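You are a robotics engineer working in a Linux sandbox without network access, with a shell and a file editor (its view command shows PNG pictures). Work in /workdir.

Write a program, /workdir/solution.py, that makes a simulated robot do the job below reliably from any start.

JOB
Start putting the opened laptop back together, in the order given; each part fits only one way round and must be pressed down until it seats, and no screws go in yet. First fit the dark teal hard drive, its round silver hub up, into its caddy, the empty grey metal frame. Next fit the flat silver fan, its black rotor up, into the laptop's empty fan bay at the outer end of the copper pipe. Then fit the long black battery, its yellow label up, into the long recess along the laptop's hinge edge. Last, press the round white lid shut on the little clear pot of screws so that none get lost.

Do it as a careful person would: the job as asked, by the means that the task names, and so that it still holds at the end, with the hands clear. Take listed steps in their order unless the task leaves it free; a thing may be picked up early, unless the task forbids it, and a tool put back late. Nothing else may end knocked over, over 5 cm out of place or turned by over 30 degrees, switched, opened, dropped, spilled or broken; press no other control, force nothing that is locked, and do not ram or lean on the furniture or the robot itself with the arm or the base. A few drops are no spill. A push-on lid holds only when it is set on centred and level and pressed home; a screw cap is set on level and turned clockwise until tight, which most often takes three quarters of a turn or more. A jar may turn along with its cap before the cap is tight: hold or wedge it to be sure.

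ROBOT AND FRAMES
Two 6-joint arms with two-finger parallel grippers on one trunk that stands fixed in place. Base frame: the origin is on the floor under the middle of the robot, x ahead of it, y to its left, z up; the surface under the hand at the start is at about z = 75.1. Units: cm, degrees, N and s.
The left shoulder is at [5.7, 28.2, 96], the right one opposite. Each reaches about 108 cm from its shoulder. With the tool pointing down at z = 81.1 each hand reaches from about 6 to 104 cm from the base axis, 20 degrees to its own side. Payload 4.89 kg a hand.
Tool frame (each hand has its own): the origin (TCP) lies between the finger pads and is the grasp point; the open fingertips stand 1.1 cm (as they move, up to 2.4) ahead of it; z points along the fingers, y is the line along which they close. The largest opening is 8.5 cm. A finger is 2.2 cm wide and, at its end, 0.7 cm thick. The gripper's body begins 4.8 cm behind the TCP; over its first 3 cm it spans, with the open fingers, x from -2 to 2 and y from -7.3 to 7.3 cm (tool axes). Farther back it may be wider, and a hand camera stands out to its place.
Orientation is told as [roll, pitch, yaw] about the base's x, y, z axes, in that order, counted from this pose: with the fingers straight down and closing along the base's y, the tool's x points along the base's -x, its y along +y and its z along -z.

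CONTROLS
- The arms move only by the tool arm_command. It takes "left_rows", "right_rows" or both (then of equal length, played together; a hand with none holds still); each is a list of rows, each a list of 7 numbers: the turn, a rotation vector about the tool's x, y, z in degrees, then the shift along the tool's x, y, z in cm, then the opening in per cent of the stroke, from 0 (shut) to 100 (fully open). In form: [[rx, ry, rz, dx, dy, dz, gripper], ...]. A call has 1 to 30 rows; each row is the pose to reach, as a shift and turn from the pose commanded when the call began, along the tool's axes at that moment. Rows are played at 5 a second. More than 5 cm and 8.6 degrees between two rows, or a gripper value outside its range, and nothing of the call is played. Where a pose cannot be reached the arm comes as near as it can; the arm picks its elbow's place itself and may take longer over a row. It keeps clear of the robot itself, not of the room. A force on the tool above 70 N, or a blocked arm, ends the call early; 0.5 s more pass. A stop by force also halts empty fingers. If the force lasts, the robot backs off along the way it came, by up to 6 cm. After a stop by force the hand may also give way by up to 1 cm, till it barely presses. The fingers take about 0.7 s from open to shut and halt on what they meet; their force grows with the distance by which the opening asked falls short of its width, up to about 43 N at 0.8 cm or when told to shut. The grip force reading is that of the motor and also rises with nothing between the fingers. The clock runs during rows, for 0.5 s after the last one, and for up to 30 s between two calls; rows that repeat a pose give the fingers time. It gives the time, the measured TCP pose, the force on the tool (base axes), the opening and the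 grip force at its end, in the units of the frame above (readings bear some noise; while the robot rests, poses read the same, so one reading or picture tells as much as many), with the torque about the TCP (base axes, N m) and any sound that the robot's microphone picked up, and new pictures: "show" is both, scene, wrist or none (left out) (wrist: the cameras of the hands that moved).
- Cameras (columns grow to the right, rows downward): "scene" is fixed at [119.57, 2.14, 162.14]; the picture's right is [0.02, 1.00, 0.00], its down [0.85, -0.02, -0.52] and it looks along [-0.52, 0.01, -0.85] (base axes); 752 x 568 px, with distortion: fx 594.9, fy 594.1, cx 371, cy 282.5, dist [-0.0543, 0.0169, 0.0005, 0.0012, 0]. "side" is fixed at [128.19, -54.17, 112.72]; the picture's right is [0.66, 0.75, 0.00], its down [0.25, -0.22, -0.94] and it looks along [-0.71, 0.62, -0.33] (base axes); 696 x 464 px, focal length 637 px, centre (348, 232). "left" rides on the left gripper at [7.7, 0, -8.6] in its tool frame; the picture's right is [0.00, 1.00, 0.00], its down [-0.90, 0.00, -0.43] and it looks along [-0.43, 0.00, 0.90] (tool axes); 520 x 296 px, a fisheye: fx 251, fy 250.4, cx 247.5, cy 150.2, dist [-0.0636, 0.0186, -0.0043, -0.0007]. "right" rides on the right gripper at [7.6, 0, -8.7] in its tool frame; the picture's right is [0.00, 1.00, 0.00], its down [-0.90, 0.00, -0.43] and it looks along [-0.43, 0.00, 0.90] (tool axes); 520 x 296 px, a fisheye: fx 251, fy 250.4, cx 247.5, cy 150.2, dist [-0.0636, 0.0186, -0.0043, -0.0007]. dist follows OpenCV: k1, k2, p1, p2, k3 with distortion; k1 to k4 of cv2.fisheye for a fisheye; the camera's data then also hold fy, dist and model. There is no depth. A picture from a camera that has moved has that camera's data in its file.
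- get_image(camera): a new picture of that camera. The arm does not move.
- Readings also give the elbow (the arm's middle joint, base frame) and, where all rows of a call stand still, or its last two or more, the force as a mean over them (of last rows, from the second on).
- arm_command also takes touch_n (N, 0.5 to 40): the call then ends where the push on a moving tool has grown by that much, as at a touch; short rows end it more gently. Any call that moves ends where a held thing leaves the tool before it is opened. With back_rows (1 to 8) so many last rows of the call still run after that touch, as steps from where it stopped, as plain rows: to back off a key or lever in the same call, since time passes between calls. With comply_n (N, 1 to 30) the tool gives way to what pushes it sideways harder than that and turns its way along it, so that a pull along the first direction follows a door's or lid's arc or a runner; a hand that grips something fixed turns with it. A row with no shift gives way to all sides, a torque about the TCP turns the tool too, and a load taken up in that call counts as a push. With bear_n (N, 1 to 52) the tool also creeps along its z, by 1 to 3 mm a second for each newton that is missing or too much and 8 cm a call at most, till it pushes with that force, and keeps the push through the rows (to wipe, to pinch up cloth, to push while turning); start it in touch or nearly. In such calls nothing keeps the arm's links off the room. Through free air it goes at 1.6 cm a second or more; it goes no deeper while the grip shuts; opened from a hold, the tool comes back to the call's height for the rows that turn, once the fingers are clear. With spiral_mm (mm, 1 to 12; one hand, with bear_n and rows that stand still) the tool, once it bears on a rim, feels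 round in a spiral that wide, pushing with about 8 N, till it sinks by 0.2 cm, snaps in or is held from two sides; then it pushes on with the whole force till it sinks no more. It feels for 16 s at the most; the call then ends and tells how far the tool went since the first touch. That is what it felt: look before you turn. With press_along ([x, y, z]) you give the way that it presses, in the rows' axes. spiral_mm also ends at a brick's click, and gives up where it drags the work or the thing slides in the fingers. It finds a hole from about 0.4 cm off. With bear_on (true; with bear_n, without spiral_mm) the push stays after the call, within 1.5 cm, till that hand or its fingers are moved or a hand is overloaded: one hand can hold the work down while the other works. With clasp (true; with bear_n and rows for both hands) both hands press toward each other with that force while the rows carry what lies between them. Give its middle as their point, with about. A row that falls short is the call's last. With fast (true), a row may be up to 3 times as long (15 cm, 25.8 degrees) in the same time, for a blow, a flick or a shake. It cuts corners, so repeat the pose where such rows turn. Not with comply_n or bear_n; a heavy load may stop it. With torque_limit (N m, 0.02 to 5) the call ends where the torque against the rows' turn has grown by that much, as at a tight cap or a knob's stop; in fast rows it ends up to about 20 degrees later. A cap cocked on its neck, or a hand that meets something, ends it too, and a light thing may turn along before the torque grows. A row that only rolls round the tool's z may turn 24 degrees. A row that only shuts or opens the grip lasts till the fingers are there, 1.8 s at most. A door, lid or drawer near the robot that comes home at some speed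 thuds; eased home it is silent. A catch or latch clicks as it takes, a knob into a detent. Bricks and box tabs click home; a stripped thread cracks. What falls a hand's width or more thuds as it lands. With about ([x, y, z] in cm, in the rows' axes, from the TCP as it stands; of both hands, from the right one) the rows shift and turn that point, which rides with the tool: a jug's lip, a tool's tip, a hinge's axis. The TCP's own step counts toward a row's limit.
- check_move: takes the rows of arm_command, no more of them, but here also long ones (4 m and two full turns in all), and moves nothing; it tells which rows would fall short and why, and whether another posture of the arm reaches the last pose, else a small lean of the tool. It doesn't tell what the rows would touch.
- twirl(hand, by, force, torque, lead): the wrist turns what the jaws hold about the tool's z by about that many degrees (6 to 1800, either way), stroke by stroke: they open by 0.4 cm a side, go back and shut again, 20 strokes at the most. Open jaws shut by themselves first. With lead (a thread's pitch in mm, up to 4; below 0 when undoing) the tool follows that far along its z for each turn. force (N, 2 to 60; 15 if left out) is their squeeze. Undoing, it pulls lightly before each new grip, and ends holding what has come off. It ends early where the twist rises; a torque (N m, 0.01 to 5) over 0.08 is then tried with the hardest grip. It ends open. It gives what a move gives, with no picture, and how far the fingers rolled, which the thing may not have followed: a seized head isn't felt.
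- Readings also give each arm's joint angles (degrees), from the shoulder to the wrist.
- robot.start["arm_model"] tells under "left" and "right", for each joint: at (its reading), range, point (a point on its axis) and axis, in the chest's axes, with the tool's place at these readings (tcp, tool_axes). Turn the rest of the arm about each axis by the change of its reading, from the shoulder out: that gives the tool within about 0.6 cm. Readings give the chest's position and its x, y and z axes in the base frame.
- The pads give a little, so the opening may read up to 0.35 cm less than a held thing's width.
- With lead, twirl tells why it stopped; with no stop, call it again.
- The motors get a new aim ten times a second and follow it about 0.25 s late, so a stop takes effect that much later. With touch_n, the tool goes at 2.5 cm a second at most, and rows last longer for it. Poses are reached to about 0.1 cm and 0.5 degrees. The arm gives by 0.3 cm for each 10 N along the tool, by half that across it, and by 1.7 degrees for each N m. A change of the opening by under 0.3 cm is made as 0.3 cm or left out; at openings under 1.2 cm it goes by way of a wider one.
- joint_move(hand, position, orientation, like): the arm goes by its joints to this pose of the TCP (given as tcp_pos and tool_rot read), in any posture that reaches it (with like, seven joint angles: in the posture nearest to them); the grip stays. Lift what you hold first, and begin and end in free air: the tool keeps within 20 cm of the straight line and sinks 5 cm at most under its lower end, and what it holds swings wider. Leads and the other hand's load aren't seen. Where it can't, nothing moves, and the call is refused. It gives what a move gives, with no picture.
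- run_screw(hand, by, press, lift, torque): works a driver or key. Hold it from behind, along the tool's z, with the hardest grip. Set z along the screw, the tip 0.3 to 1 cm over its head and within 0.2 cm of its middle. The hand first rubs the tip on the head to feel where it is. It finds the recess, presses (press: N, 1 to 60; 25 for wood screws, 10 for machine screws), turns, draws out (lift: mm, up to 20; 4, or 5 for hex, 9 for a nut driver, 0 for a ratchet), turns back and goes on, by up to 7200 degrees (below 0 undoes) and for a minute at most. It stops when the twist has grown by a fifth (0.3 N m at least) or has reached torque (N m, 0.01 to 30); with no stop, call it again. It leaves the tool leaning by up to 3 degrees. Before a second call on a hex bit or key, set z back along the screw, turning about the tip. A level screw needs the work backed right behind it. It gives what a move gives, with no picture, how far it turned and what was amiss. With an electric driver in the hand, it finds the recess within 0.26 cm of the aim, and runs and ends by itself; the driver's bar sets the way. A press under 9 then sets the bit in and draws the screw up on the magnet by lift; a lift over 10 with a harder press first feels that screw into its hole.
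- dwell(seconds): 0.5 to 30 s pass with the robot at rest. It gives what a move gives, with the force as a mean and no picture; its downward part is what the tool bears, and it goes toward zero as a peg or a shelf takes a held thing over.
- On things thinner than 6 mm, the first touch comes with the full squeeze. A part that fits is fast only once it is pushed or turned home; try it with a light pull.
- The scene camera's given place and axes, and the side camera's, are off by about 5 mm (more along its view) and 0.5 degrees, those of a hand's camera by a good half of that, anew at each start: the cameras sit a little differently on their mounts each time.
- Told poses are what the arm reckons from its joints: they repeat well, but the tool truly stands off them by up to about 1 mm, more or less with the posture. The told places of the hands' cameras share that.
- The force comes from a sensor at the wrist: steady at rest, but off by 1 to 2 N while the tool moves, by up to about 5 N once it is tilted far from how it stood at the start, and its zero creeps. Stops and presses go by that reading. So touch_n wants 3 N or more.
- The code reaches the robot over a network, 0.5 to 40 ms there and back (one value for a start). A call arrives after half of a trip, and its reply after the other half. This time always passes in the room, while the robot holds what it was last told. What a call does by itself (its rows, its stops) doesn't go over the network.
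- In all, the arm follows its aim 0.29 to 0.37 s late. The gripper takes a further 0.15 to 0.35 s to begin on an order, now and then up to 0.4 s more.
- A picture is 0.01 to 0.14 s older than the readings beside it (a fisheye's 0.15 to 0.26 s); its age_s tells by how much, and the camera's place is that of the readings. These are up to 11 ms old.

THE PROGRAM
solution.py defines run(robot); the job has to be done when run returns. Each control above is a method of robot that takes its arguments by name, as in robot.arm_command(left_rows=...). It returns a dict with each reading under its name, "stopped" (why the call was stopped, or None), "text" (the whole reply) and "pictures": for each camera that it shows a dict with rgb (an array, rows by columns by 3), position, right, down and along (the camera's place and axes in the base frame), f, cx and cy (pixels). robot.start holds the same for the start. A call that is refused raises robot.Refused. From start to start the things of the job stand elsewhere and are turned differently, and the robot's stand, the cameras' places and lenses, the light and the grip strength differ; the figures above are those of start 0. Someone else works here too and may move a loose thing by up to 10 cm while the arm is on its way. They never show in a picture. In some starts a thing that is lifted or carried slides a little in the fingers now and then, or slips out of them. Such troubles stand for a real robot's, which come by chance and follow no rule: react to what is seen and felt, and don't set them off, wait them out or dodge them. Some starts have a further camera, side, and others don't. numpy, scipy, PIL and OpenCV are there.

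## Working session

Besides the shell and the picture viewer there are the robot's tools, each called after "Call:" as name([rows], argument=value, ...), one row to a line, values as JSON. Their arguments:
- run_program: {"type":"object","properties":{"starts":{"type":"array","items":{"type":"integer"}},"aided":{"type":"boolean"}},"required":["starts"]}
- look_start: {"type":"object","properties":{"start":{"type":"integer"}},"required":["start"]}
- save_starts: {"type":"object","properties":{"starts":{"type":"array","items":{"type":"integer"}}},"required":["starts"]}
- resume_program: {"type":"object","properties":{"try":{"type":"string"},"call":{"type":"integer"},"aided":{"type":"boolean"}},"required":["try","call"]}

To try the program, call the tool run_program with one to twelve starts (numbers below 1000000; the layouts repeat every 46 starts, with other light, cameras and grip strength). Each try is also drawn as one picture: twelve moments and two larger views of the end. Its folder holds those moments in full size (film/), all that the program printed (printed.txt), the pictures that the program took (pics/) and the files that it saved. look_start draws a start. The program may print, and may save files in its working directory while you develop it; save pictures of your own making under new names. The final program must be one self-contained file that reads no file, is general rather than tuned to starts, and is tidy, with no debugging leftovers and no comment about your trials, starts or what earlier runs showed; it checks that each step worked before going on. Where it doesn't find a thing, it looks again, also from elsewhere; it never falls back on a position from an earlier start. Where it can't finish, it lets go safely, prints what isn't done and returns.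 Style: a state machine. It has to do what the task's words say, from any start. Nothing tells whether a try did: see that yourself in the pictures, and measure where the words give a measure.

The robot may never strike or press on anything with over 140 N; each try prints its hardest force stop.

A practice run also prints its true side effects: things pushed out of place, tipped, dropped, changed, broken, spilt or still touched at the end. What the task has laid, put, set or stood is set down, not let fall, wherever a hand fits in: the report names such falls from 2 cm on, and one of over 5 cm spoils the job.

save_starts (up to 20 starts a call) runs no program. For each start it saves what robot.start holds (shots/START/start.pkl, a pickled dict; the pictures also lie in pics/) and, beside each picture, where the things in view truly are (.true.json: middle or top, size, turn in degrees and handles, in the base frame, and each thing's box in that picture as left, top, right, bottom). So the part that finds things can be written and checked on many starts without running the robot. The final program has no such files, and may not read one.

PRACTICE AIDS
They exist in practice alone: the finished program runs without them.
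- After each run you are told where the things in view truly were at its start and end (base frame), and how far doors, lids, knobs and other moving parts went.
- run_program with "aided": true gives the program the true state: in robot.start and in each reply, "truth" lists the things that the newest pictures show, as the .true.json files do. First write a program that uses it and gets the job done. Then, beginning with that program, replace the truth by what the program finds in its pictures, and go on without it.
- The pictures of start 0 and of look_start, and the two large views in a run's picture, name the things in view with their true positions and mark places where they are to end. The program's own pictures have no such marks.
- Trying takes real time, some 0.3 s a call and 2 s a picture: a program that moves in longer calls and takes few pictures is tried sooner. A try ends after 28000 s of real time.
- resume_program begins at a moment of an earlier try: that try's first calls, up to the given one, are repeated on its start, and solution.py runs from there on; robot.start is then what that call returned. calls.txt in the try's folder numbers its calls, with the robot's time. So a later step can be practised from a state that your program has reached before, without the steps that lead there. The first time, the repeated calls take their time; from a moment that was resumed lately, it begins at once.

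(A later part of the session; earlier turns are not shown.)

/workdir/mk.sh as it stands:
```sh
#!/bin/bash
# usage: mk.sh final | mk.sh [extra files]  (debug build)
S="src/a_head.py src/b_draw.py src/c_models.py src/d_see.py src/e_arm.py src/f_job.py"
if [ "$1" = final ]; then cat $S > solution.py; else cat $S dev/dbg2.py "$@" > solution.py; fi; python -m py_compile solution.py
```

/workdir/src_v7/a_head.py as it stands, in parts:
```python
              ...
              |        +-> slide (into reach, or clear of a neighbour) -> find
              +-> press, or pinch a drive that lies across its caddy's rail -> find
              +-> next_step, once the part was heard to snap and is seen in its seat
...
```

Call:
run_program(starts=[163,164,165,166,167,168,169,170,171,172,173,174])

```text
start 163: the program ran to its end; ended at 368 s after 256 calls; force stops 0; side effects: none; picture: runs/060_start163/film.png
truly, at the start (base frame, cm): drive caddy middle [88.5, 8.0, 75.4], turned 162.0 degrees; opened laptop middle [49.6, 18.3, 76.5], turned -89.0 degrees; screw pot middle [60.3, -4.0, 76.1], turned -90.0 degrees; screw pot lid middle [57.0, -13.0, 75.4], turned -90.0 degrees; toothbrush middle [54.9, -3.3, 75.8], turned 23.0 degrees; 4 GB memory module middle [55.9, 26.2, 76.6], turned -89.0 degrees; copper heat sink middle [47.3, 29.5, 76.6], turned -89.0 degrees; steel parts dish middle [90.0, 38.0, 76.6], turned -90.0 degrees; hard drive middle [79.0, 23.0, 75.4], turned 0.0 degrees; solid state drive middle [75.5, -28.0, 75.4], turned -98.0 degrees; laptop battery middle [68.6, 16.4, 75.5], turned -90.0 degrees; wireless card middle [46.8, 23.1, 76.7], turned -89.0 degrees; laptop screen lid middle [49.7, 18.3, 75.3], turned to -0.0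 degrees (shut 0.0, open 130.0); fan rotor middle [91.0, 21.0, 75.4], turned to 0.0 degrees (shut 0.0, open 360.0); laptop fan middle [91.6, 20.8, 75.4], turned -90.0 degrees; 8 GB memory module middle [82.0, -35.0, 75.2], turned -78.0 degrees
truly, at the end (base frame, cm): drive caddy middle [88.5, 8.5, 75.4], turned 162.0 degrees; opened laptop middle [49.6, 18.4, 76.5], turned -89.0 degrees; screw pot middle [60.4, -4.0, 76.1], turned -90.0 degrees; copper heat sink middle [47.3, 29.5, 76.6], turned -89.0 degrees; laptop fan middle [44.2, 29.4, 76.5], turned -89.0 degrees; fan rotor middle [43.6, 29.5, 76.5], turned to 0.1 degrees (shut 0.0, open 360.0); wireless card middle [46.8, 23.1, 76.7], turned -89.0 degrees; 4 GB memory module middle [55.9, 26.3, 76.6], turned -89.0 degrees; laptop battery middle [38.9, 17.5, 76.6], turned -89.0 degrees; laptop screen lid middle [49.7, 18.4, 75.3], turned to -0.0 degrees (shut 0.0, open 130.0); laptop charger cord middle [74.3, -67.2, 77.6]
truly, parts that move: laptop screen lid turns from 0 (shut) to 130 (open) degrees: -0 at the start, -0 to -0 on the way, -0 at the end; fan rotor turns from 0 (shut) to 360 (open) degrees: 0 at the start, 0 to 0.1 on the way, 0.1 at the end
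hard drive f p ASIDE g f p c l g f P f fan f p c l g f P f battery f p c l g f lid f p c l g f

start 164: the program ran to its end; ended at 342 s after 230 calls; force stops 0; side effects: none; picture: runs/060_start164/film.png
truly, at the start (base frame, cm): drive caddy middle [82.8, 7.7, 75.4], turned -62.0 degrees; opened laptop middle [49.6, 18.3, 76.5], turned -89.0 degrees; screw pot middle [60.3, -4.0, 76.1], turned -90.0 degrees; screw pot lid middle [57.0, -13.0, 75.4], turned -90.0 degrees; 4 GB memory module middle [55.9, 26.2, 76.6], turned -89.0 degrees; copper heat sink middle [47.3, 29.5, 76.6], turned -89.0 degrees; solid state drive middle [75.5, -28.0, 75.4], turned -98.0 degrees; toothbrush middle [54.9, -3.3, 75.8], turned 23.0 degrees; wireless card middle [46.8, 23.1, 76.7], turned -89.0 degrees; wireless card screw middle [45.3, 23.0, 76.6], turned -89.0 degrees; laptop screen lid middle [49.7, 18.3, 75.3], turned to -0.0 degrees (shut 0.0, open 130.0); 8 GB memory module middle [82.0, -35.0, 75.2], turned -78.0 degrees; laptop battery middle [68.6, 16.4, 75.5], turned -90.0 degrees; hard drive middle [79.0, 23.0, 75.4], turned 0.0 degrees; laptop charging plug middle [96.5, -23.9, 75.5], turned 0.0 degrees; caddy screw middle [88.0, 38.0, 76.3], turned -90.0 degrees
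truly, at the end (base frame, cm): drive caddy middle [82.4, 7.5, 75.4], turned -62.0 degrees; opened laptop middle [49.6, 18.3, 76.5], turned -89.0 degrees; screw pot middle [60.4, -4.0, 76.1], turned -90.0 degrees; copper heat sink middle [47.3, 29.4, 76.6], turned -89.0 degrees; laptop fan middle [44.1, 29.3, 76.5], turned -89.0 degrees; fan rotor middle [43.6, 29.5, 76.5], turned to 0.1 degrees (shut 0.0, open 360.0); wireless card middle [46.8, 23.0, 76.7], turned -89.0 degrees; 4 GB memory module middle [55.8, 26.2, 76.6], turned -89.0 degrees; laptop battery middle [38.9, 17.4, 76.6], turned -89.0 degrees; laptop screen lid middle [49.7, 18.3, 75.3], turned to -0.0 degrees (shut 0.0, open 130.0); laptop charger cord middle [74.3, -67.2, 77.6]
truly, parts that move: laptop screen lid turns from 0 (shut) to 130 (open) degrees: -0 at the start, -0 to -0 on the way, -0 at the end; fan rotor turns from 0 (shut) to 360 (open) degrees: 0 at the start, 0 to 0.1 on the way, 0.1 at the end
hard drive f p c l g f P f fan f p c l g f P f battery f p c l g f lid f p c l g f

start 165: the program ran to its end; ended at 400 s after 278 calls; force stops 0; side effects: none; picture: runs/060_start165/film.png
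truly, at the start (base frame, cm): drive caddy middle [89.0, 0.4, 75.4], turned 159.0 degrees; opened laptop middle [49.6, 13.3, 76.5], turned -89.0 degrees; screw pot middle [60.3, -9.0, 76.1], turned -90.0 degrees; screw pot lid middle [57.0, -18.0, 75.4], turned -90.0 degrees; toothbrush middle [54.9, -8.3, 75.8], turned 23.0 degrees; 4 GB memory module middle [55.9, 21.2, 76.6], turned -89.0 degrees; solid state drive middle [75.5, -33.0, 75.4], turned -98.0 degrees; copper heat sink middle [47.3, 24.5, 76.6], turned -89.0 degrees; wireless card middle [46.8, 18.1, 76.7], turned -89.0 degrees; laptop screen lid middle [49.7, 13.3, 75.3], turned to -0.0 degrees (shut 0.0, open 130.0); laptop battery middle [68.6, 11.4, 75.5], turned -90.0 degrees; 8 GB memory module middle [82.0, -40.0, 75.2], turned -78.0 degrees; hard drive middle [79.0, 18.0, 75.4], turned 0.0 degrees; caddy screw middle [88.0, 33.0, 76.3], turned -90.0 degrees; caddy screw middle [90.0, 31.0, 76.3], turned -90.0 degrees; steel parts dish middle [90.0, 33.0, 76.6], turned -90.0 degrees
truly, at the end (base frame, cm): drive caddy middle [89.0, 0.8, 75.4], turned 158.0 degrees; opened laptop middle [49.6, 13.3, 76.5], turned -89.0 degrees; screw pot middle [60.4, -8.9, 76.1], turned -90.0 degrees; copper heat sink middle [47.3, 24.4, 76.6], turned -89.0 degrees; laptop fan middle [44.1, 24.3, 76.5], turned -89.0 degrees; fan rotor middle [43.6, 24.5, 76.5], turned to 0.1 degrees (shut 0.0, open 360.0); 4 GB memory module middle [55.8, 21.2, 76.6], turned -89.0 degrees; wireless card middle [46.8, 18.0, 76.7], turned -89.0 degrees; laptop battery middle [38.9, 12.5, 76.6], turned -89.0 degrees; solid state drive middle [75.5, -33.0, 75.4], turned -98.0 degrees; laptop screen lid middle [49.7, 13.3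, 75.3], turned to -0.0 degrees (shut 0.0, open 130.0)
truly, parts that move: laptop screen lid turns from 0 (shut) to 130 (open) degrees: -0 at the start, -0 to -0 on the way, -0 at the end; fan rotor turns from 0 (shut) to 360 (open) degrees: 0 at the start, 0 to 0.1 on the way, 0.1 at the end
hard drive f p shut f p1 ASIDE g f p c l g f P f fan f p c l g pop f P f battery f p c l g f lid f p c l g f

start 166: the program ran to its end; ended at 431 s after 302 calls; force stops 0; side effects: none; picture: runs/060_start166/film.png
truly, at the start (base frame, cm): drive caddy middle [79.9, 8.4, 75.4], turned -173.0 degrees; opened laptop middle [49.6, 13.3, 76.5], turned -89.0 degrees; screw pot middle [60.3, -9.0, 76.1], turned -90.0 degrees; 4 GB memory module middle [55.9, 21.2, 76.6], turned -89.0 degrees; hard drive middle [79.0, 18.0, 75.4], turned 0.0 degrees; copper heat sink middle [47.3, 24.5, 76.6], turned -89.0 degrees; laptop battery middle [68.6, 11.4, 75.5], turned -90.0 degrees; screw pot lid middle [57.0, -18.0, 75.4], turned -90.0 degrees; steel parts dish middle [90.0, 33.0, 76.6], turned -90.0 degrees; wireless card middle [46.8, 18.1, 76.7], turned -89.0 degrees; toothbrush middle [54.9, -8.3, 75.8], turned 23.0 degrees; laptop screen lid middle [49.7, 13.3, 75.3], turned to -0.0 degrees (shut 0.0, open 130.0); solid state drive middle [75.5, -33.0, 75.4], turned -98.0 degrees; fan rotor middle [91.0, 16.0, 75.4], turned to 0.0 degrees (shut 0.0, open 360.0); laptop fan middle [91.6, 15.8, 75.4], turned -90.0 degrees; 8 GB memory module middle [82.0, -40.0, 75.2], turned -78.0 degrees
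truly, at the end (base frame, cm): drive caddy middle [79.8, 8.8, 75.4], turned -174.0 degrees; opened laptop middle [49.6, 13.3, 76.5], turned -89.0 degrees; screw pot middle [60.3, -9.0, 76.1], turned -90.0 degrees; copper heat sink middle [47.3, 24.5, 76.6], turned -89.0 degrees; laptop fan middle [44.2, 24.3, 76.5], turned -89.0 degrees; fan rotor middle [43.6, 24.5, 76.5], turned to -0.7 degrees (shut 0.0, open 360.0); 4 GB memory module middle [55.9, 21.2, 76.6], turned -89.0 degrees; wireless card middle [46.8, 18.1, 76.7], turned -89.0 degrees; laptop battery middle [39.0, 12.5, 76.6], turned -89.0 degrees; solid state drive middle [75.5, -33.0, 75.4], turned -98.0 degrees; laptop screen lid middle [49.7, 13.3, 75.3], turned to -0.0 degrees (shut 0.0, open 130.0)
truly, parts that move: laptop screen lid turns from 0 (shut) to 130 (open) degrees: -0 at the start, -0 to -0 on the way, -0 at the end; fan rotor turns from 0 (shut) to 360 (open) degrees: 0 at the start, -0.7 to 0 on the way, -0.7 at the end
hard drive f p SLIP f p c SLIP f p c l g f P f fan f p c SLIP f p c l g pop f P f battery f p c l g f lid f p c l g f

start 167: the program ran to its end; ended at 504 s after 333 calls; force stops 0; side effects: none; picture: runs/060_start167/film.png
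truly, at the start (base frame, cm): drive caddy middle [94.2, -18.8, 75.4], turned -160.0 degrees; opened laptop middle [54.6, 13.3, 76.5], turned -89.0 degrees; screw pot middle [65.3, -9.0, 76.1], turned -90.0 degrees; screw pot lid middle [62.0, -18.0, 75.4], turned -90.0 degrees; toothbrush middle [59.9, -8.3, 75.8], turned 23.0 degrees; 4 GB memory module middle [60.9, 21.2, 76.6], turned -89.0 degrees; copper heat sink middle [52.3, 24.5, 76.6], turned -89.0 degrees; hard drive middle [84.0, 18.0, 75.4], turned 0.0 degrees; steel parts dish middle [95.0, 33.0, 76.6], turned -90.0 degrees; wireless card middle [51.8, 18.1, 76.7], turned -89.0 degrees; laptop battery middle [73.6, 11.4, 75.5], turned -90.0 degrees; laptop screen lid middle [54.7, 13.3, 75.3], turned to -0.0 degrees (shut 0.0, open 130.0); solid state drive middle [80.5, -33.0, 75.4], turned -98.0 degrees; fan rotor middle [96.0, 16.0, 75.4], turned to 0.0 degrees (shut 0.0, open 360.0); laptop fan middle [96.6, 15.8, 75.4], turned -90.0 degrees
truly, at the end (base frame, cm): drive caddy middle [93.9, -17.9, 75.4], turned -160.0 degrees; opened laptop middle [54.6, 13.4, 76.5], turned -89.0 degrees; screw pot middle [65.6, -9.0, 76.1], turned -90.0 degrees; copper heat sink middle [52.3, 24.5, 76.6], turned -89.0 degrees; laptop fan middle [49.2, 24.4, 76.5], turned -89.0 degrees; fan rotor middle [48.6, 24.5, 76.5], turned to 0.3 degrees (shut 0.0, open 360.0); wireless card middle [51.8, 18.1, 76.7], turned -89.0 degrees; 4 GB memory module middle [60.9, 21.3, 76.6], turned -89.0 degrees; laptop battery middle [44.0, 12.5, 76.6], turned -89.0 degrees
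truly, parts that move: laptop screen lid turns from 0 (shut) to 130 (open) degrees: -0 at the start, -0 to -0 on the way, -0 at the end; fan rotor turns from 0 (shut) to 360 (open) degrees: 0 at the start, 0 to 0.3 on the way, 0.3 at the end
hard drive f p ASIDE g f p c l l g f P f fan f SLIDE f p c l g pop f P f battery f p c l g f lid f p c l l l l g f

start 168: the program ran to its end; ended at 395 s after 271 calls; force stops 0; side effects: none; picture: runs/060_start168/film.png
truly, at the start (base frame, cm): drive caddy middle [86.9, -10.8, 75.4], turned -106.0 degrees; opened laptop middle [49.6, 18.3, 76.5], turned -89.0 degrees; screw pot middle [60.3, -4.0, 76.1], turned -90.0 degrees; solid state drive middle [75.5, -28.0, 75.4], turned -98.0 degrees; 8 GB memory module middle [82.0, -35.0, 75.2], turned -78.0 degrees; screw pot lid middle [57.0, -13.0, 75.4], turned -90.0 degrees; 4 GB memory module middle [55.9, 26.2, 76.6], turned -89.0 degrees; hard drive middle [79.0, 23.0, 75.4], turned 0.0 degrees; laptop charging plug middle [96.5, -23.9, 75.5], turned 0.0 degrees; toothbrush middle [54.9, -3.3, 75.8], turned 23.0 degrees; laptop battery middle [68.6, 16.4, 75.5], turned -90.0 degrees; caddy screw middle [90.0, 36.0, 76.3], turned -90.0 degrees; steel parts dish middle [90.0, 38.0, 76.6], turned -90.0 degrees; copper heat sink middle [47.3, 29.5, 76.6], turned -89.0 degrees; wireless card middle [46.8, 23.1, 76.7], turned -89.0 degrees; fan rotor middle [91.0, 21.0, 75.4], turned to 0.0 degrees (shut 0.0, open 360.0)
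truly, at the end (base frame, cm): drive caddy middle [86.5, -10.7, 75.4], turned -105.0 degrees; opened laptop middle [49.6, 18.3, 76.5], turned -89.0 degrees; screw pot middle [60.4, -4.0, 76.1], turned -90.0 degrees; copper heat sink middle [47.3, 29.5, 76.6], turned -89.0 degrees; laptop fan middle [44.1, 29.3, 76.5], turned -89.0 degrees; fan rotor middle [43.6, 29.5, 76.5], turned to 0.1 degrees (shut 0.0, open 360.0); wireless card middle [46.8, 23.1, 76.7], turned -89.0 degrees; 4 GB memory module middle [55.8, 26.2, 76.6], turned -89.0 degrees; laptop battery middle [38.9, 17.5, 76.6], turned -89.0 degrees; laptop screen lid middle [49.7, 18.3, 75.3], turned to -0.0 degrees (shut 0.0, open 130.0); laptop charger cord middle [74.3, -67.2, 77.6]
truly, parts that move: fan rotor turns from 0 (shut) to 360 (open) degrees: 0 at the start, 0 to 0.1 on the way, 0.1 at the end; laptop screen lid turns from 0 (shut) to 130 (open) degrees: -0 at the start, -0 to -0 on the way, -0 at the end
hard drive f p ASIDE SLIP f p c l g f P f fan f p c l g pop f P f battery f p c l g f lid f p c l g f

start 169: the program ran to its end; ended at 411 s after 268 calls; force stops 0; side effects: none; picture: runs/060_start169/film.png
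truly, at the start (base frame, cm): drive caddy middle [85.4, -23.6, 75.4], turned -92.0 degrees; opened laptop middle [54.6, 8.3, 76.5], turned -89.0 degrees; screw pot middle [65.3, -14.0, 76.1], turned -90.0 degrees; 4 GB memory module middle [60.9, 16.2, 76.6], turned -89.0 degrees; copper heat sink middle [52.3, 19.5, 76.6], turned -89.0 degrees; screw pot lid middle [62.0, -23.0, 75.4], turned -90.0 degrees; wireless card middle [51.8, 13.1, 76.7], turned -89.0 degrees; solid state drive middle [80.5, -38.0, 75.4], turned -98.0 degrees; hard drive middle [84.0, 13.0, 75.4], turned 0.0 degrees; toothbrush middle [59.9, -13.3, 75.8], turned 23.0 degrees; laptop battery middle [73.6, 6.4, 75.5], turned -90.0 degrees; laptop screen lid middle [54.7, 8.3, 75.3], turned to -0.0 degrees (shut 0.0, open 130.0); steel parts dish middle [95.0, 28.0, 76.6], turned -90.0 degrees; 8 GB memory module middle [87.0, -45.0, 75.2], turned -78.0 degrees; fan rotor middle [96.0, 11.0, 75.4], turned to 0.0 degrees (shut 0.0, open 360.0); laptop fan middle [96.6, 10.8, 75.4], turned -90.0 degrees
truly, at the end (base frame, cm): drive caddy middle [84.8, -23.7, 75.4], turned -92.0 degrees; opened laptop middle [54.6, 8.3, 76.5], turned -89.0 degrees; screw pot middle [65.3, -13.9, 76.1], turned -90.0 degrees; copper heat sink middle [52.3, 19.5, 76.6], turned -89.0 degrees; laptop fan middle [49.2, 19.3, 76.5], turned -89.0 degrees; fan rotor middle [48.6, 19.5, 76.5], turned to 0.4 degrees (shut 0.0, open 360.0); wireless card middle [51.8, 13.1, 76.7], turned -89.0 degrees
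truly, parts that move: laptop screen lid turns from 0 (shut) to 130 (open) degrees: -0 at the start, -0 to -0 on the way, -0 at the end; fan rotor turns from 0 (shut) to 360 (open) degrees: 0 at the start, 0 to 0.4 on the way, 0.4 at the end
hard drive f p c l g f P f fan f SLIDE f p c l g f P f battery f p c l g f lid f p c l g f

start 170: the program ran to its end; ended at 344 s after 235 calls; force stops 0; side effects: none; picture: runs/060_start170/film.png
truly, at the start (base frame, cm): drive caddy middle [84.8, -0.1, 75.4], turned 73.0 degrees; opened laptop middle [44.6, 13.3, 76.5], turned -89.0 degrees; screw pot middle [55.3, -9.0, 76.1], turned -90.0 degrees; 4 GB memory module middle [50.9, 21.2, 76.6], turned -89.0 degrees; hard drive middle [74.0, 18.0, 75.4], turned 0.0 degrees; steel parts dish middle [85.0, 33.0, 76.6], turned -90.0 degrees; laptop battery middle [63.6, 11.4, 75.5], turned -90.0 degrees; screw pot lid middle [52.0, -18.0, 75.4], turned -90.0 degrees; copper heat sink middle [42.3, 24.5, 76.6], turned -89.0 degrees; toothbrush middle [49.9, -8.3, 75.8], turned 23.0 degrees; wireless card middle [41.8, 18.1, 76.7], turned -89.0 degrees; fan rotor middle [86.0, 16.0, 75.4], turned to 0.0 degrees (shut 0.0, open 360.0); solid state drive middle [70.5, -33.0, 75.4], turned -98.0 degrees; laptop fan middle [86.6, 15.8, 75.4], turned -90.0 degrees; wireless card screw middle [40.3, 18.0, 76.6], turned -89.0 degrees; laptop screen lid middle [44.7, 13.3, 75.3], turned to -0.0 degrees (shut 0.0, open 130.0)
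truly, at the end (base frame, cm): drive caddy middle [84.4, 0.0, 75.4], turned 73.0 degrees; opened laptop middle [44.6, 13.3, 76.5], turned -89.0 degrees; screw pot middle [55.4, -9.0, 76.1], turned -91.0 degrees; copper heat sink middle [42.3, 24.5, 76.6], turned -89.0 degrees; laptop fan middle [39.2, 24.3, 76.5], turned -88.0 degrees; fan rotor middle [38.6, 24.5, 76.5], turned to 0.3 degrees (shut 0.0, open 360.0); 4 GB memory module middle [50.9, 21.2, 76.6], turned -89.0 degrees; wireless card middle [41.8, 18.1, 76.7], turned -89.0 degrees; solid state drive middle [70.5, -33.0, 75.4], turned -98.0 degrees; laptop charger cord middle [69.3, -72.2, 77.6]; 8 GB memory module middle [77.0, -40.0, 75.2], turned -78.0 degrees; laptop screen lid middle [44.7, 13.3, 75.3], turned to -0.0 degrees (shut 0.0, open 130.0); laptop battery middle [34.0, 12.5, 76.6], turned -89.0 degrees
truly, parts that move: fan rotor turns from 0 (shut) to 360 (open) degrees: 0 at the start, 0 to 0.3 on the way, 0.3 at the end; laptop screen lid turns from 0 (shut) to 130 (open) degrees: -0 at the start, -0 to -0 on the way, -0 at the end
hard drive f p c l g f P f fan f p c l g f P f battery f p c l g f lid f p c l l g f

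start 171: the program ran to its end; ended at 366 s after 243 calls; force stops 0; side effects: none; picture: runs/060_start171/film.png
truly, at the start (base frame, cm): drive caddy middle [84.4, -16.2, 75.4], turned -123.0 degrees; opened laptop middle [49.6, 13.3, 76.5], turned -89.0 degrees; screw pot middle [60.3, -9.0, 76.1], turned -90.0 degrees; hard drive middle [79.0, 18.0, 75.4], turned 0.0 degrees; 4 GB memory module middle [55.9, 21.2, 76.6], turned -89.0 degrees; steel parts dish middle [90.0, 33.0, 76.6], turned -90.0 degrees; laptop battery middle [68.6, 11.4, 75.5], turned -90.0 degrees; heat sink screw middle [50.4, 24.3, 76.7], turned -89.0 degrees; heat sink screw middle [50.3, 19.2, 76.7], turned -89.0 degrees; copper heat sink middle [47.3, 24.5, 76.6], turned -89.0 degrees; fan rotor middle [91.0, 16.0, 75.4], turned to 0.0 degrees (shut 0.0, open 360.0); laptop fan middle [91.6, 15.8, 75.4], turned -90.0 degrees; wireless card middle [46.8, 18.1, 76.7], turned -89.0 degrees; laptop screen lid middle [49.7, 13.3, 75.3], turned to -0.0 degrees (shut 0.0, open 130.0); wireless card screw middle [45.3, 18.0, 76.6], turned -89.0 degrees; cleaning cloth middle [103.5, 29.2, 75.1], its own corners [[95.5, 33.1, 75.1], [95.7, 33.1, 75.2], [111.5, 32.7, 75.2], [111.4, 32.8, 75.1]], 54% lying open
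truly, at the end (base frame, cm): drive caddy middle [84.1, -15.9, 75.4], turned -123.0 degrees; opened laptop middle [49.6, 13.3, 76.5], turned -89.0 degrees; screw pot middle [60.4, -8.9, 76.1], turned -90.0 degrees; copper heat sink middle [47.3, 24.4, 76.6], turned -89.0 degrees; laptop fan middle [44.1, 24.3, 76.5], turned -89.0 degrees; fan rotor middle [43.6, 24.5, 76.5], turned to 0.1 degrees (shut 0.0, open 360.0); 4 GB memory module middle [55.8, 21.2, 76.6], turned -89.0 degrees; wireless card middle [46.8, 18.0, 76.7], turned -89.0 degrees; laptop battery middle [38.9, 12.5, 76.6], turned -89.0 degrees; solid state drive middle [75.5, -33.0, 75.4], turned -98.0 degrees; laptop charger cord middle [74.3, -72.2, 77.6]; laptop screen lid middle [49.7, 13.3, 75.3], turned to -0.0 degrees (shut 0.0, open 130.0)
truly, parts that move: fan rotor turns from 0 (shut) to 360 (open) degrees: 0 at the start, 0 to 0.1 on the way, 0.1 at the end; laptop screen lid turns from 0 (shut) to 130 (open) degrees: -0 at the start, -0 to -0 on the way, -0 at the end
hard drive f p c l g f P f fan f p c l g pop f P f battery f p c l g f lid f p c l g f

start 172: the program ran to its end; ended at 398 s after 265 calls; force stops 0; side effects: none; picture: runs/060_start172/film.png
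truly, at the start (base frame, cm): drive caddy middle [85.9, -6.0, 75.4], turned 43.0 degrees; opened laptop middle [49.6, 13.3, 76.5], turned -89.0 degrees; screw pot middle [60.3, -9.0, 76.1], turned -90.0 degrees; screw pot lid middle [57.0, -18.0, 75.4], turned -90.0 degrees; toothbrush middle [54.9, -8.3, 75.8], turned 23.0 degrees; steel parts dish middle [90.0, 33.0, 76.6], turned -90.0 degrees; 4 GB memory module middle [55.9, 21.2, 76.6], turned -89.0 degrees; hard drive middle [79.0, 18.0, 75.4], turned 0.0 degrees; copper heat sink middle [47.3, 24.5, 76.6], turned -89.0 degrees; laptop battery middle [68.6, 11.4, 75.5], turned -90.0 degrees; solid state drive middle [75.5, -33.0, 75.4], turned -98.0 degrees; wireless card middle [46.8, 18.1, 76.7], turned -89.0 degrees; fan rotor middle [91.0, 16.0, 75.4], turned to 0.0 degrees (shut 0.0, open 360.0); laptop fan middle [91.6, 15.8, 75.4], turned -90.0 degrees; laptop screen lid middle [49.7, 13.3, 75.3], turned to -0.0 degrees (shut 0.0, open 130.0); cleaning cloth middle [103.5, 29.2, 75.1], its own corners [[95.5, 33.1, 75.1], [95.7, 33.1, 75.2], [111.5, 32.7, 75.2], [111.4, 32.8, 75.1]], 54% lying open
truly, at the end (base frame, cm): drive caddy middle [85.6, -5.6, 75.4], turned 43.0 degrees; opened laptop middle [49.6, 13.3, 76.5], turned -89.0 degrees; screw pot middle [60.4, -8.9, 76.1], turned -90.0 degrees; copper heat sink middle [47.3, 24.5, 76.6], turned -89.0 degrees; laptop fan middle [44.2, 24.3, 76.5], turned -88.0 degrees; fan rotor middle [43.6, 24.5, 76.5], turned to 0.2 degrees (shut 0.0, open 360.0); 4 GB memory module middle [55.9, 21.2, 76.6], turned -89.0 degrees; wireless card middle [46.8, 18.1, 76.7], turned -89.0 degrees; laptop battery middle [39.0, 12.5, 76.6], turned -89.0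 degrees; solid state drive middle [75.5, -33.0, 75.4], turned -98.0 degrees; laptop charger cord middle [74.3, -72.2, 77.6]; laptop screen lid middle [49.7, 13.3, 75.3], turned to -0.0 degrees (shut 0.0, open 130.0)
truly, parts that move: fan rotor turns from 0 (shut) to 360 (open) degrees: 0 at the start, 0 to 0.2 on the way, 0.2 at the end; laptop screen lid turns from 0 (shut) to 130 (open) degrees: -0 at the start, -0 to -0 on the way, -0 at the end
hard drive f p SLIP f p c l g f P f fan f p c l g f P f battery f p c l g f lid f p c l g f

start 173: the program ran to its end; ended at 377 s after 245 calls; force stops 0; side effects: none; picture: runs/060_start173/film.png
truly, at the start (base frame, cm): drive caddy middle [77.9, -19.2, 75.4], turned -24.0 degrees; opened laptop middle [49.6, 13.4, 76.5], turned -89.0 degrees; screw pot middle [60.3, -9.0, 76.1], turned -90.0 degrees; solid state drive middle [75.5, -33.0, 75.4], turned -98.0 degrees; 4 GB memory module middle [55.9, 21.3, 76.6], turned -89.0 degrees; wireless card middle [46.8, 18.1, 76.7], turned -89.0 degrees; 8 GB memory module middle [82.0, -40.0, 75.2], turned -78.0 degrees; copper heat sink middle [47.3, 24.5, 76.6], turned -89.0 degrees; laptop screen lid middle [49.7, 13.4, 75.3], turned to -0.0 degrees (shut 0.0, open 130.0); laptop battery middle [68.6, 11.4, 75.5], turned -90.0 degrees; screw pot lid middle [57.0, -18.0, 75.4], turned -90.0 degrees; hard drive middle [79.0, 18.0, 75.4], turned 0.0 degrees; laptop charging plug middle [96.5, -28.9, 75.5], turned 0.0 degrees; toothbrush middle [54.9, -8.3, 75.8], turned 23.0 degrees; charger lead middle [97.9, -49.8, 75.3]; fan rotor middle [91.0, 16.0, 75.4], turned to 0.0 degrees (shut 0.0, open 360.0)
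truly, at the end (base frame, cm): drive caddy middle [78.1, -18.9, 75.4], turned -24.0 degrees; opened laptop middle [49.6, 13.3, 76.5], turned -89.0 degrees; screw pot middle [60.5, -9.0, 76.1], turned -90.0 degrees; copper heat sink middle [47.3, 24.5, 76.6], turned -89.0 degrees; laptop fan middle [44.2, 24.3, 76.5], turned -89.0 degrees; fan rotor middle [43.6, 24.5, 76.5], turned to 0.1 degrees (shut 0.0, open 360.0); 4 GB memory module middle [55.9, 21.3, 76.6], turned -89.0 degrees; wireless card middle [46.8, 18.1, 76.7], turned -89.0 degrees; laptop battery middle [39.0, 12.5, 76.6], turned -89.0 degrees; laptop screen lid middle [49.7, 13.4, 75.3], turned to -0.0 degrees (shut 0.0, open 130.0); solid state drive middle [75.5, -33.0, 75.4], turned -98.0 degrees
truly, parts that move: laptop screen lid turns from 0 (shut) to 130 (open) degrees: -0 at the start, -0 to -0 on the way, -0 at the end; fan rotor turns from 0 (shut) to 360 (open) degrees: 0 at the start, 0 to 0.1 on the way, 0.1 at the end
hard drive f p c l g f P f fan f p c l g f P f battery f p c l g f lid f p c l g f

start 174: the program ran to its end; ended at 367 s after 237 calls; force stops 0; side effects: none; picture: runs/060_start174/film.png
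truly, at the start (base frame, cm): drive caddy middle [78.1, -15.5, 75.4], turned -116.0 degrees; opened laptop middle [49.6, 8.3, 76.5], turned -89.0 degrees; screw pot middle [60.3, -14.0, 76.1], turned -90.0 degrees; screw pot lid middle [57.0, -23.0, 75.4], turned -90.0 degrees; copper heat sink middle [47.3, 19.5, 76.6], turned -89.0 degrees; 4 GB memory module middle [55.9, 16.2, 76.6], turned -89.0 degrees; wireless card middle [46.8, 13.1, 76.7], turned -89.0 degrees; toothbrush middle [54.9, -13.3, 75.8], turned 23.0 degrees; solid state drive middle [75.5, -38.0, 75.4], turned -98.0 degrees; laptop screen lid middle [49.7, 8.3, 75.3], turned to -0.0 degrees (shut 0.0, open 130.0); laptop battery middle [68.6, 6.4, 75.5], turned -90.0 degrees; 8 GB memory module middle [82.0, -45.0, 75.2], turned -78.0 degrees; hard drive middle [79.0, 13.0, 75.4], turned 0.0 degrees
truly, at the end (base frame, cm): drive caddy middle [78.4, -15.7, 75.4], turned -116.0 degrees; opened laptop middle [49.6, 8.3, 76.5], turned -89.0 degrees; screw pot middle [60.3, -13.9, 76.1], turned -90.0 degrees; copper heat sink middle [47.3, 19.5, 76.6], turned -89.0 degrees; laptop fan middle [44.2, 19.3, 76.5], turned -89.0 degrees; fan rotor middle [43.6, 19.5, 76.5], turned to -0.0 degrees (shut 0.0, open 360.0); solid state drive middle [75.5, -38.0, 75.4], turned -98.0 degrees; 4 GB memory module middle [55.9, 16.2, 76.6], turned -89.0 degrees; wireless card middle [46.8, 13.1, 76.7], turned -89.0 degrees
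truly, parts that move: laptop screen lid turns from 0 (shut) to 130 (open) degrees: -0 at the start, -0 to -0 on the way, -0 at the end; fan rotor turns from 0 (shut) to 360 (open) degrees: 0 at the start, 0 to 0 on the way, -0 at the end
hard drive f p c l g f P f fan f p c l g f P f battery f p c l g f lid f p c l g f
```

```bash
cd /workdir && ./mk.sh final && wc -l solution.py && awk 'length>120{print FILENAME": "FNR": "length}' solution.py; grep -n -i -E "open\(|pickle|truth|trace|debug|start [0-9]|trial|earlier run|TODO|imwrite|\.save" solution.py; python -m pyflakes solution.py 2>&1 | head; grep -n "#" solution.py | sed -E 's/^([0-9]+):.*#/\1 #/' | grep -v -- "-----"; sed -n '/def judge/,/def slide/p' solution.py
```

```text
1367 solution.py
133:        samples = np.concatenate([self.trace(z, outline, pitch) for _, z, outline in patches if z is not None])
139:    def trace(z, outline, pitch):
155:        return self.trace(0.0, self.hull, 0.8)[:, :3]
832:        self.todo, self.finished = list(STEPS), []
840:        return self.todo[0]
893:            self.finished.append(self.todo.pop(0))
1109:        self.todo, self.reviews = list(STEPS), self.reviews + 1
1119:        return self.find if self.todo else self.finish
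1138:        for step in self.todo:
python3.13: No module named pyflakes
183 # Each drawing has its origin on the thing's underside; the laptop's is on the table under it.
250 # how far a pose may differ from the guess: shifts, turns
409 # on the camera's side its wall may look just like its top
444 # the share of the edges in view that lie where the drawing has them
445 # the share of the drawing's edges that were in view
562 # the part in hand has seated
563 # a part of an earlier step has come out
734 # a hold that is turned does not fit into the holder
735 # the open fingers come down so far off centre, and rake the part over as they shut
743 # the seated part, in the holder's frame
744 # the shift from the seat at which the part goes in most freely
745 # the size of a correction along and across the fingers
746 # the height over the table that the fingertips pass when the part has entered
747 # the height of its underside over the table on the way
748 # the first is the best; the others serve where a finger finds no room
749 # how far under its width the fingers are told to shut
750 # the opening that lets it go inside the holder
751 # the opening at which both fingertips stand on its top
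752 # how far off its seat (along, across, up) it can still be rubbed and pressed home
753 # the fingertips slip on it, so they go so many times as far as it has to
754 # the hardest push that it gets
776 # How the lid leans on the pot when it has slid off the rim.
779 # Where a part that has met an edge is lowered next: nudges along and across the fingers, and a turn.
826 # visits within one step
891 # its catch is weak, so it gets a last light press
899 # A tab at the caddy's open end is in its way: it goes in past that, or out till it can be taken.
913 # a holder is not slid from under its part for a trifle
926 # It is hemmed in: on the holder it goes toward its seat, beside the holder away from it.
936 # the camera stays on the high side
955 # the fingers stand inside the frame and push on a rail
985 # The open fingers feel for the ground beside the part; they reach lower as they shut.
1006 # it is fast, so the last pop was another part's
1047 # The fingers land on the caddy's rails before the drive is down; a loosened part has its turn first.
1181 # with the drive lying in it, too little shows for a search
1188 # a wider disc on the table looks like a lid that lies higher
1273 # what it lies on may come along
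1343 # a fingertip that still touched a rail would drag the caddy
1354 # an arc alone does not tell how far away it is
    def judge(self):
        """Tell from where the part lies whether it is seated, wants pressing or has to be picked up."""
        step = self.step
        miss = self.seated().inverse() @ self.poses[step.part]
        in_place = all(np.abs(miss.p) < 0.45) and abs(miss.yaw) < 6.0
        if self.ear.loosened:
            return self.review
        if in_place and self.ear.snapped and step.part is FAN and not self.tries["press"]:
            return self.press       # its catch is weak, so it gets a last light press
        if in_place and (self.ear.snapped or (step in self.finished and self.tries["press"])):
            self.finished.append(self.todo.pop(0))
            return self.next_step
        self.ear.snapped = False
        astride = abs(miss.p[0]) < 2.5 and 0.12 < abs(overhang(miss)) < 1.45 and 0.15 < miss.p[2] < 0.6
        if step.part is DRIVE and astride and abs(miss.yaw) < 9.0:
            if miss.p[0] < -0.1 and self.tries["slide"] < 3:
                # A tab at the caddy's open end is in its way: it goes in past that, or out till it can be taken.
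                self.sliding = DRIVE, (1.5 if miss.p[0] > -0.55 else -4.4 - miss.p[0]) * along(self.seated().yaw)
                return self.slide
            if miss.p[0] > -0.55 and self.tries["pinch"] < 3:
                return self.pinch
        off = np.abs(miss.p) + [0, slant(miss.yaw / 2) * 2 * step.part.high[0], 0]
        if all(off < step.slack) and self.tries["press"] < (6 if step.part is DRIVE else 2):
            return self.press
        return self.plan

    def plan(self):
        """Choose a grip that serves from the table to the seat, or the move that leads to one."""
        step, part, seated = self.step, self.poses[self.step.part], self.seated()
        floorplan = Floorplan(self.views.values(), self.poses, step.part)
        least = -0.5 if part.p[2] > TABLE_Z else 0.0        # a holder is not slid from under its part for a trifle
        fitting = [grip for grip in self.grips() if grip.spare(seated) > least]
        taking = [grip for grip in self.grips(self.failures["pick"] > 0) if grip.spare(part) > 0]
        roomy = [grip for grip in taking if part.p[2] > TABLE_Z or grip.room(part, floorplan) > 0]
        if not fitting or not taking or (not roomy and self.tries["slide"] < 2):
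            drawing = step.part if fitting else step.holder
            shift = self.shortest_slide(drawing)
            if shift is not None:
                self.sliding = drawing, shift
                return self.slide
            if not fitting or not taking:
                raise Stuck(f"the {drawing.name} cannot be brought into reach")
        if self.failures["pick"] >= max(2, len(step.holds)):
            # It is hemmed in: on the holder it goes toward its seat, beside the holder away from it.
            way = np.degrees(np.arctan2(*(seated.p - part.p)[1::-1])) + 180 * (part.p[2] <= TABLE_Z)
            self.sliding = step.part, 1.5 * along(way + (0, 70, -70, 140, -140)[self.tries["slide"] % 5])
            return self.slide

        def cost(grip):
            grasp = part @ grip.grasp
            crowding = sum(max(0.0, 1.0 - grip.room(pose, floorplan)) for pose in (part, seated))
            strain = sum(max(0.0, 2.0 - grip.spare(pose)) for pose in (part, seated) if grip.spare(pose) > 0)
            return (abs(grip.lean) / 5 + strain + (grip.hand is not self.hand) + abs(grip.hand.posture(grasp)[2]) / 200
                    + (3 * crowding + 30 * grasp.R[2, 0]) * step.part.round     # the camera stays on the high side
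                    + 5 * step.holds.index(grip.hold) + 30 * self.failures[grip.footing]
                    + 20 * (grip.room(part, floorplan) < 0))

        taking = sorted(roomy or taking, key=cost)
        taking = [grip for grip in taking if grip.hold is taking[0].hold]
        direct = [grip for grip in taking if grip.spare(seated) > least and not grip.hold.yaw]
        self.grip, self.aside = (direct[0], None) if direct else self.relay(taking, fitting)
        if part.p[2] <= TABLE_Z:
            self.home = part
        elif self.home is None or self.grip.spare(self.home) < 0:
            self.home = self.aside or self.relay([self.grip], fitting)[1]
        return self.pick

    def slide(self):
```

```bash
cd /workdir && sed -i "s/+-> press, or pinch a drive that lies across its caddy's rail -> find/+-> press; pinch or slide a drive that lies across its caddy's rail -> find/" src/a_head.py && ./mk.sh final && head -16 solution.py && md5sum solution.py && rm -rf src_v7 && cp -r src src_v7 && cp solution.py final_v7.py
```

```text
"""Put the hard drive, the fan and the battery back in place and shut the pot of screws.

Every thing is known by a small drawing of its top side. A drawing is searched for in a
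picture, then fitted to the picture's edges, which gives the thing's pose. A state machine
takes each part round the same states:

    find -> judge -> plan -> pick -> carry -> lower -> let_go -> find
              |        |       |
              |        |       +-> put_aside (to take it another way) -> let_go
              |        +-> slide (into reach, or clear of a neighbour) -> find
              +-> press; pinch or slide a drive that lies across its caddy's rail -> find
              +-> next_step, once the part was heard to snap and is seen in its seat

Units are cm, degrees and N; poses are in the robot's base frame.
"""
import re
c1d3a41458d35297d60eae7c8d6fb946  solution.py
```

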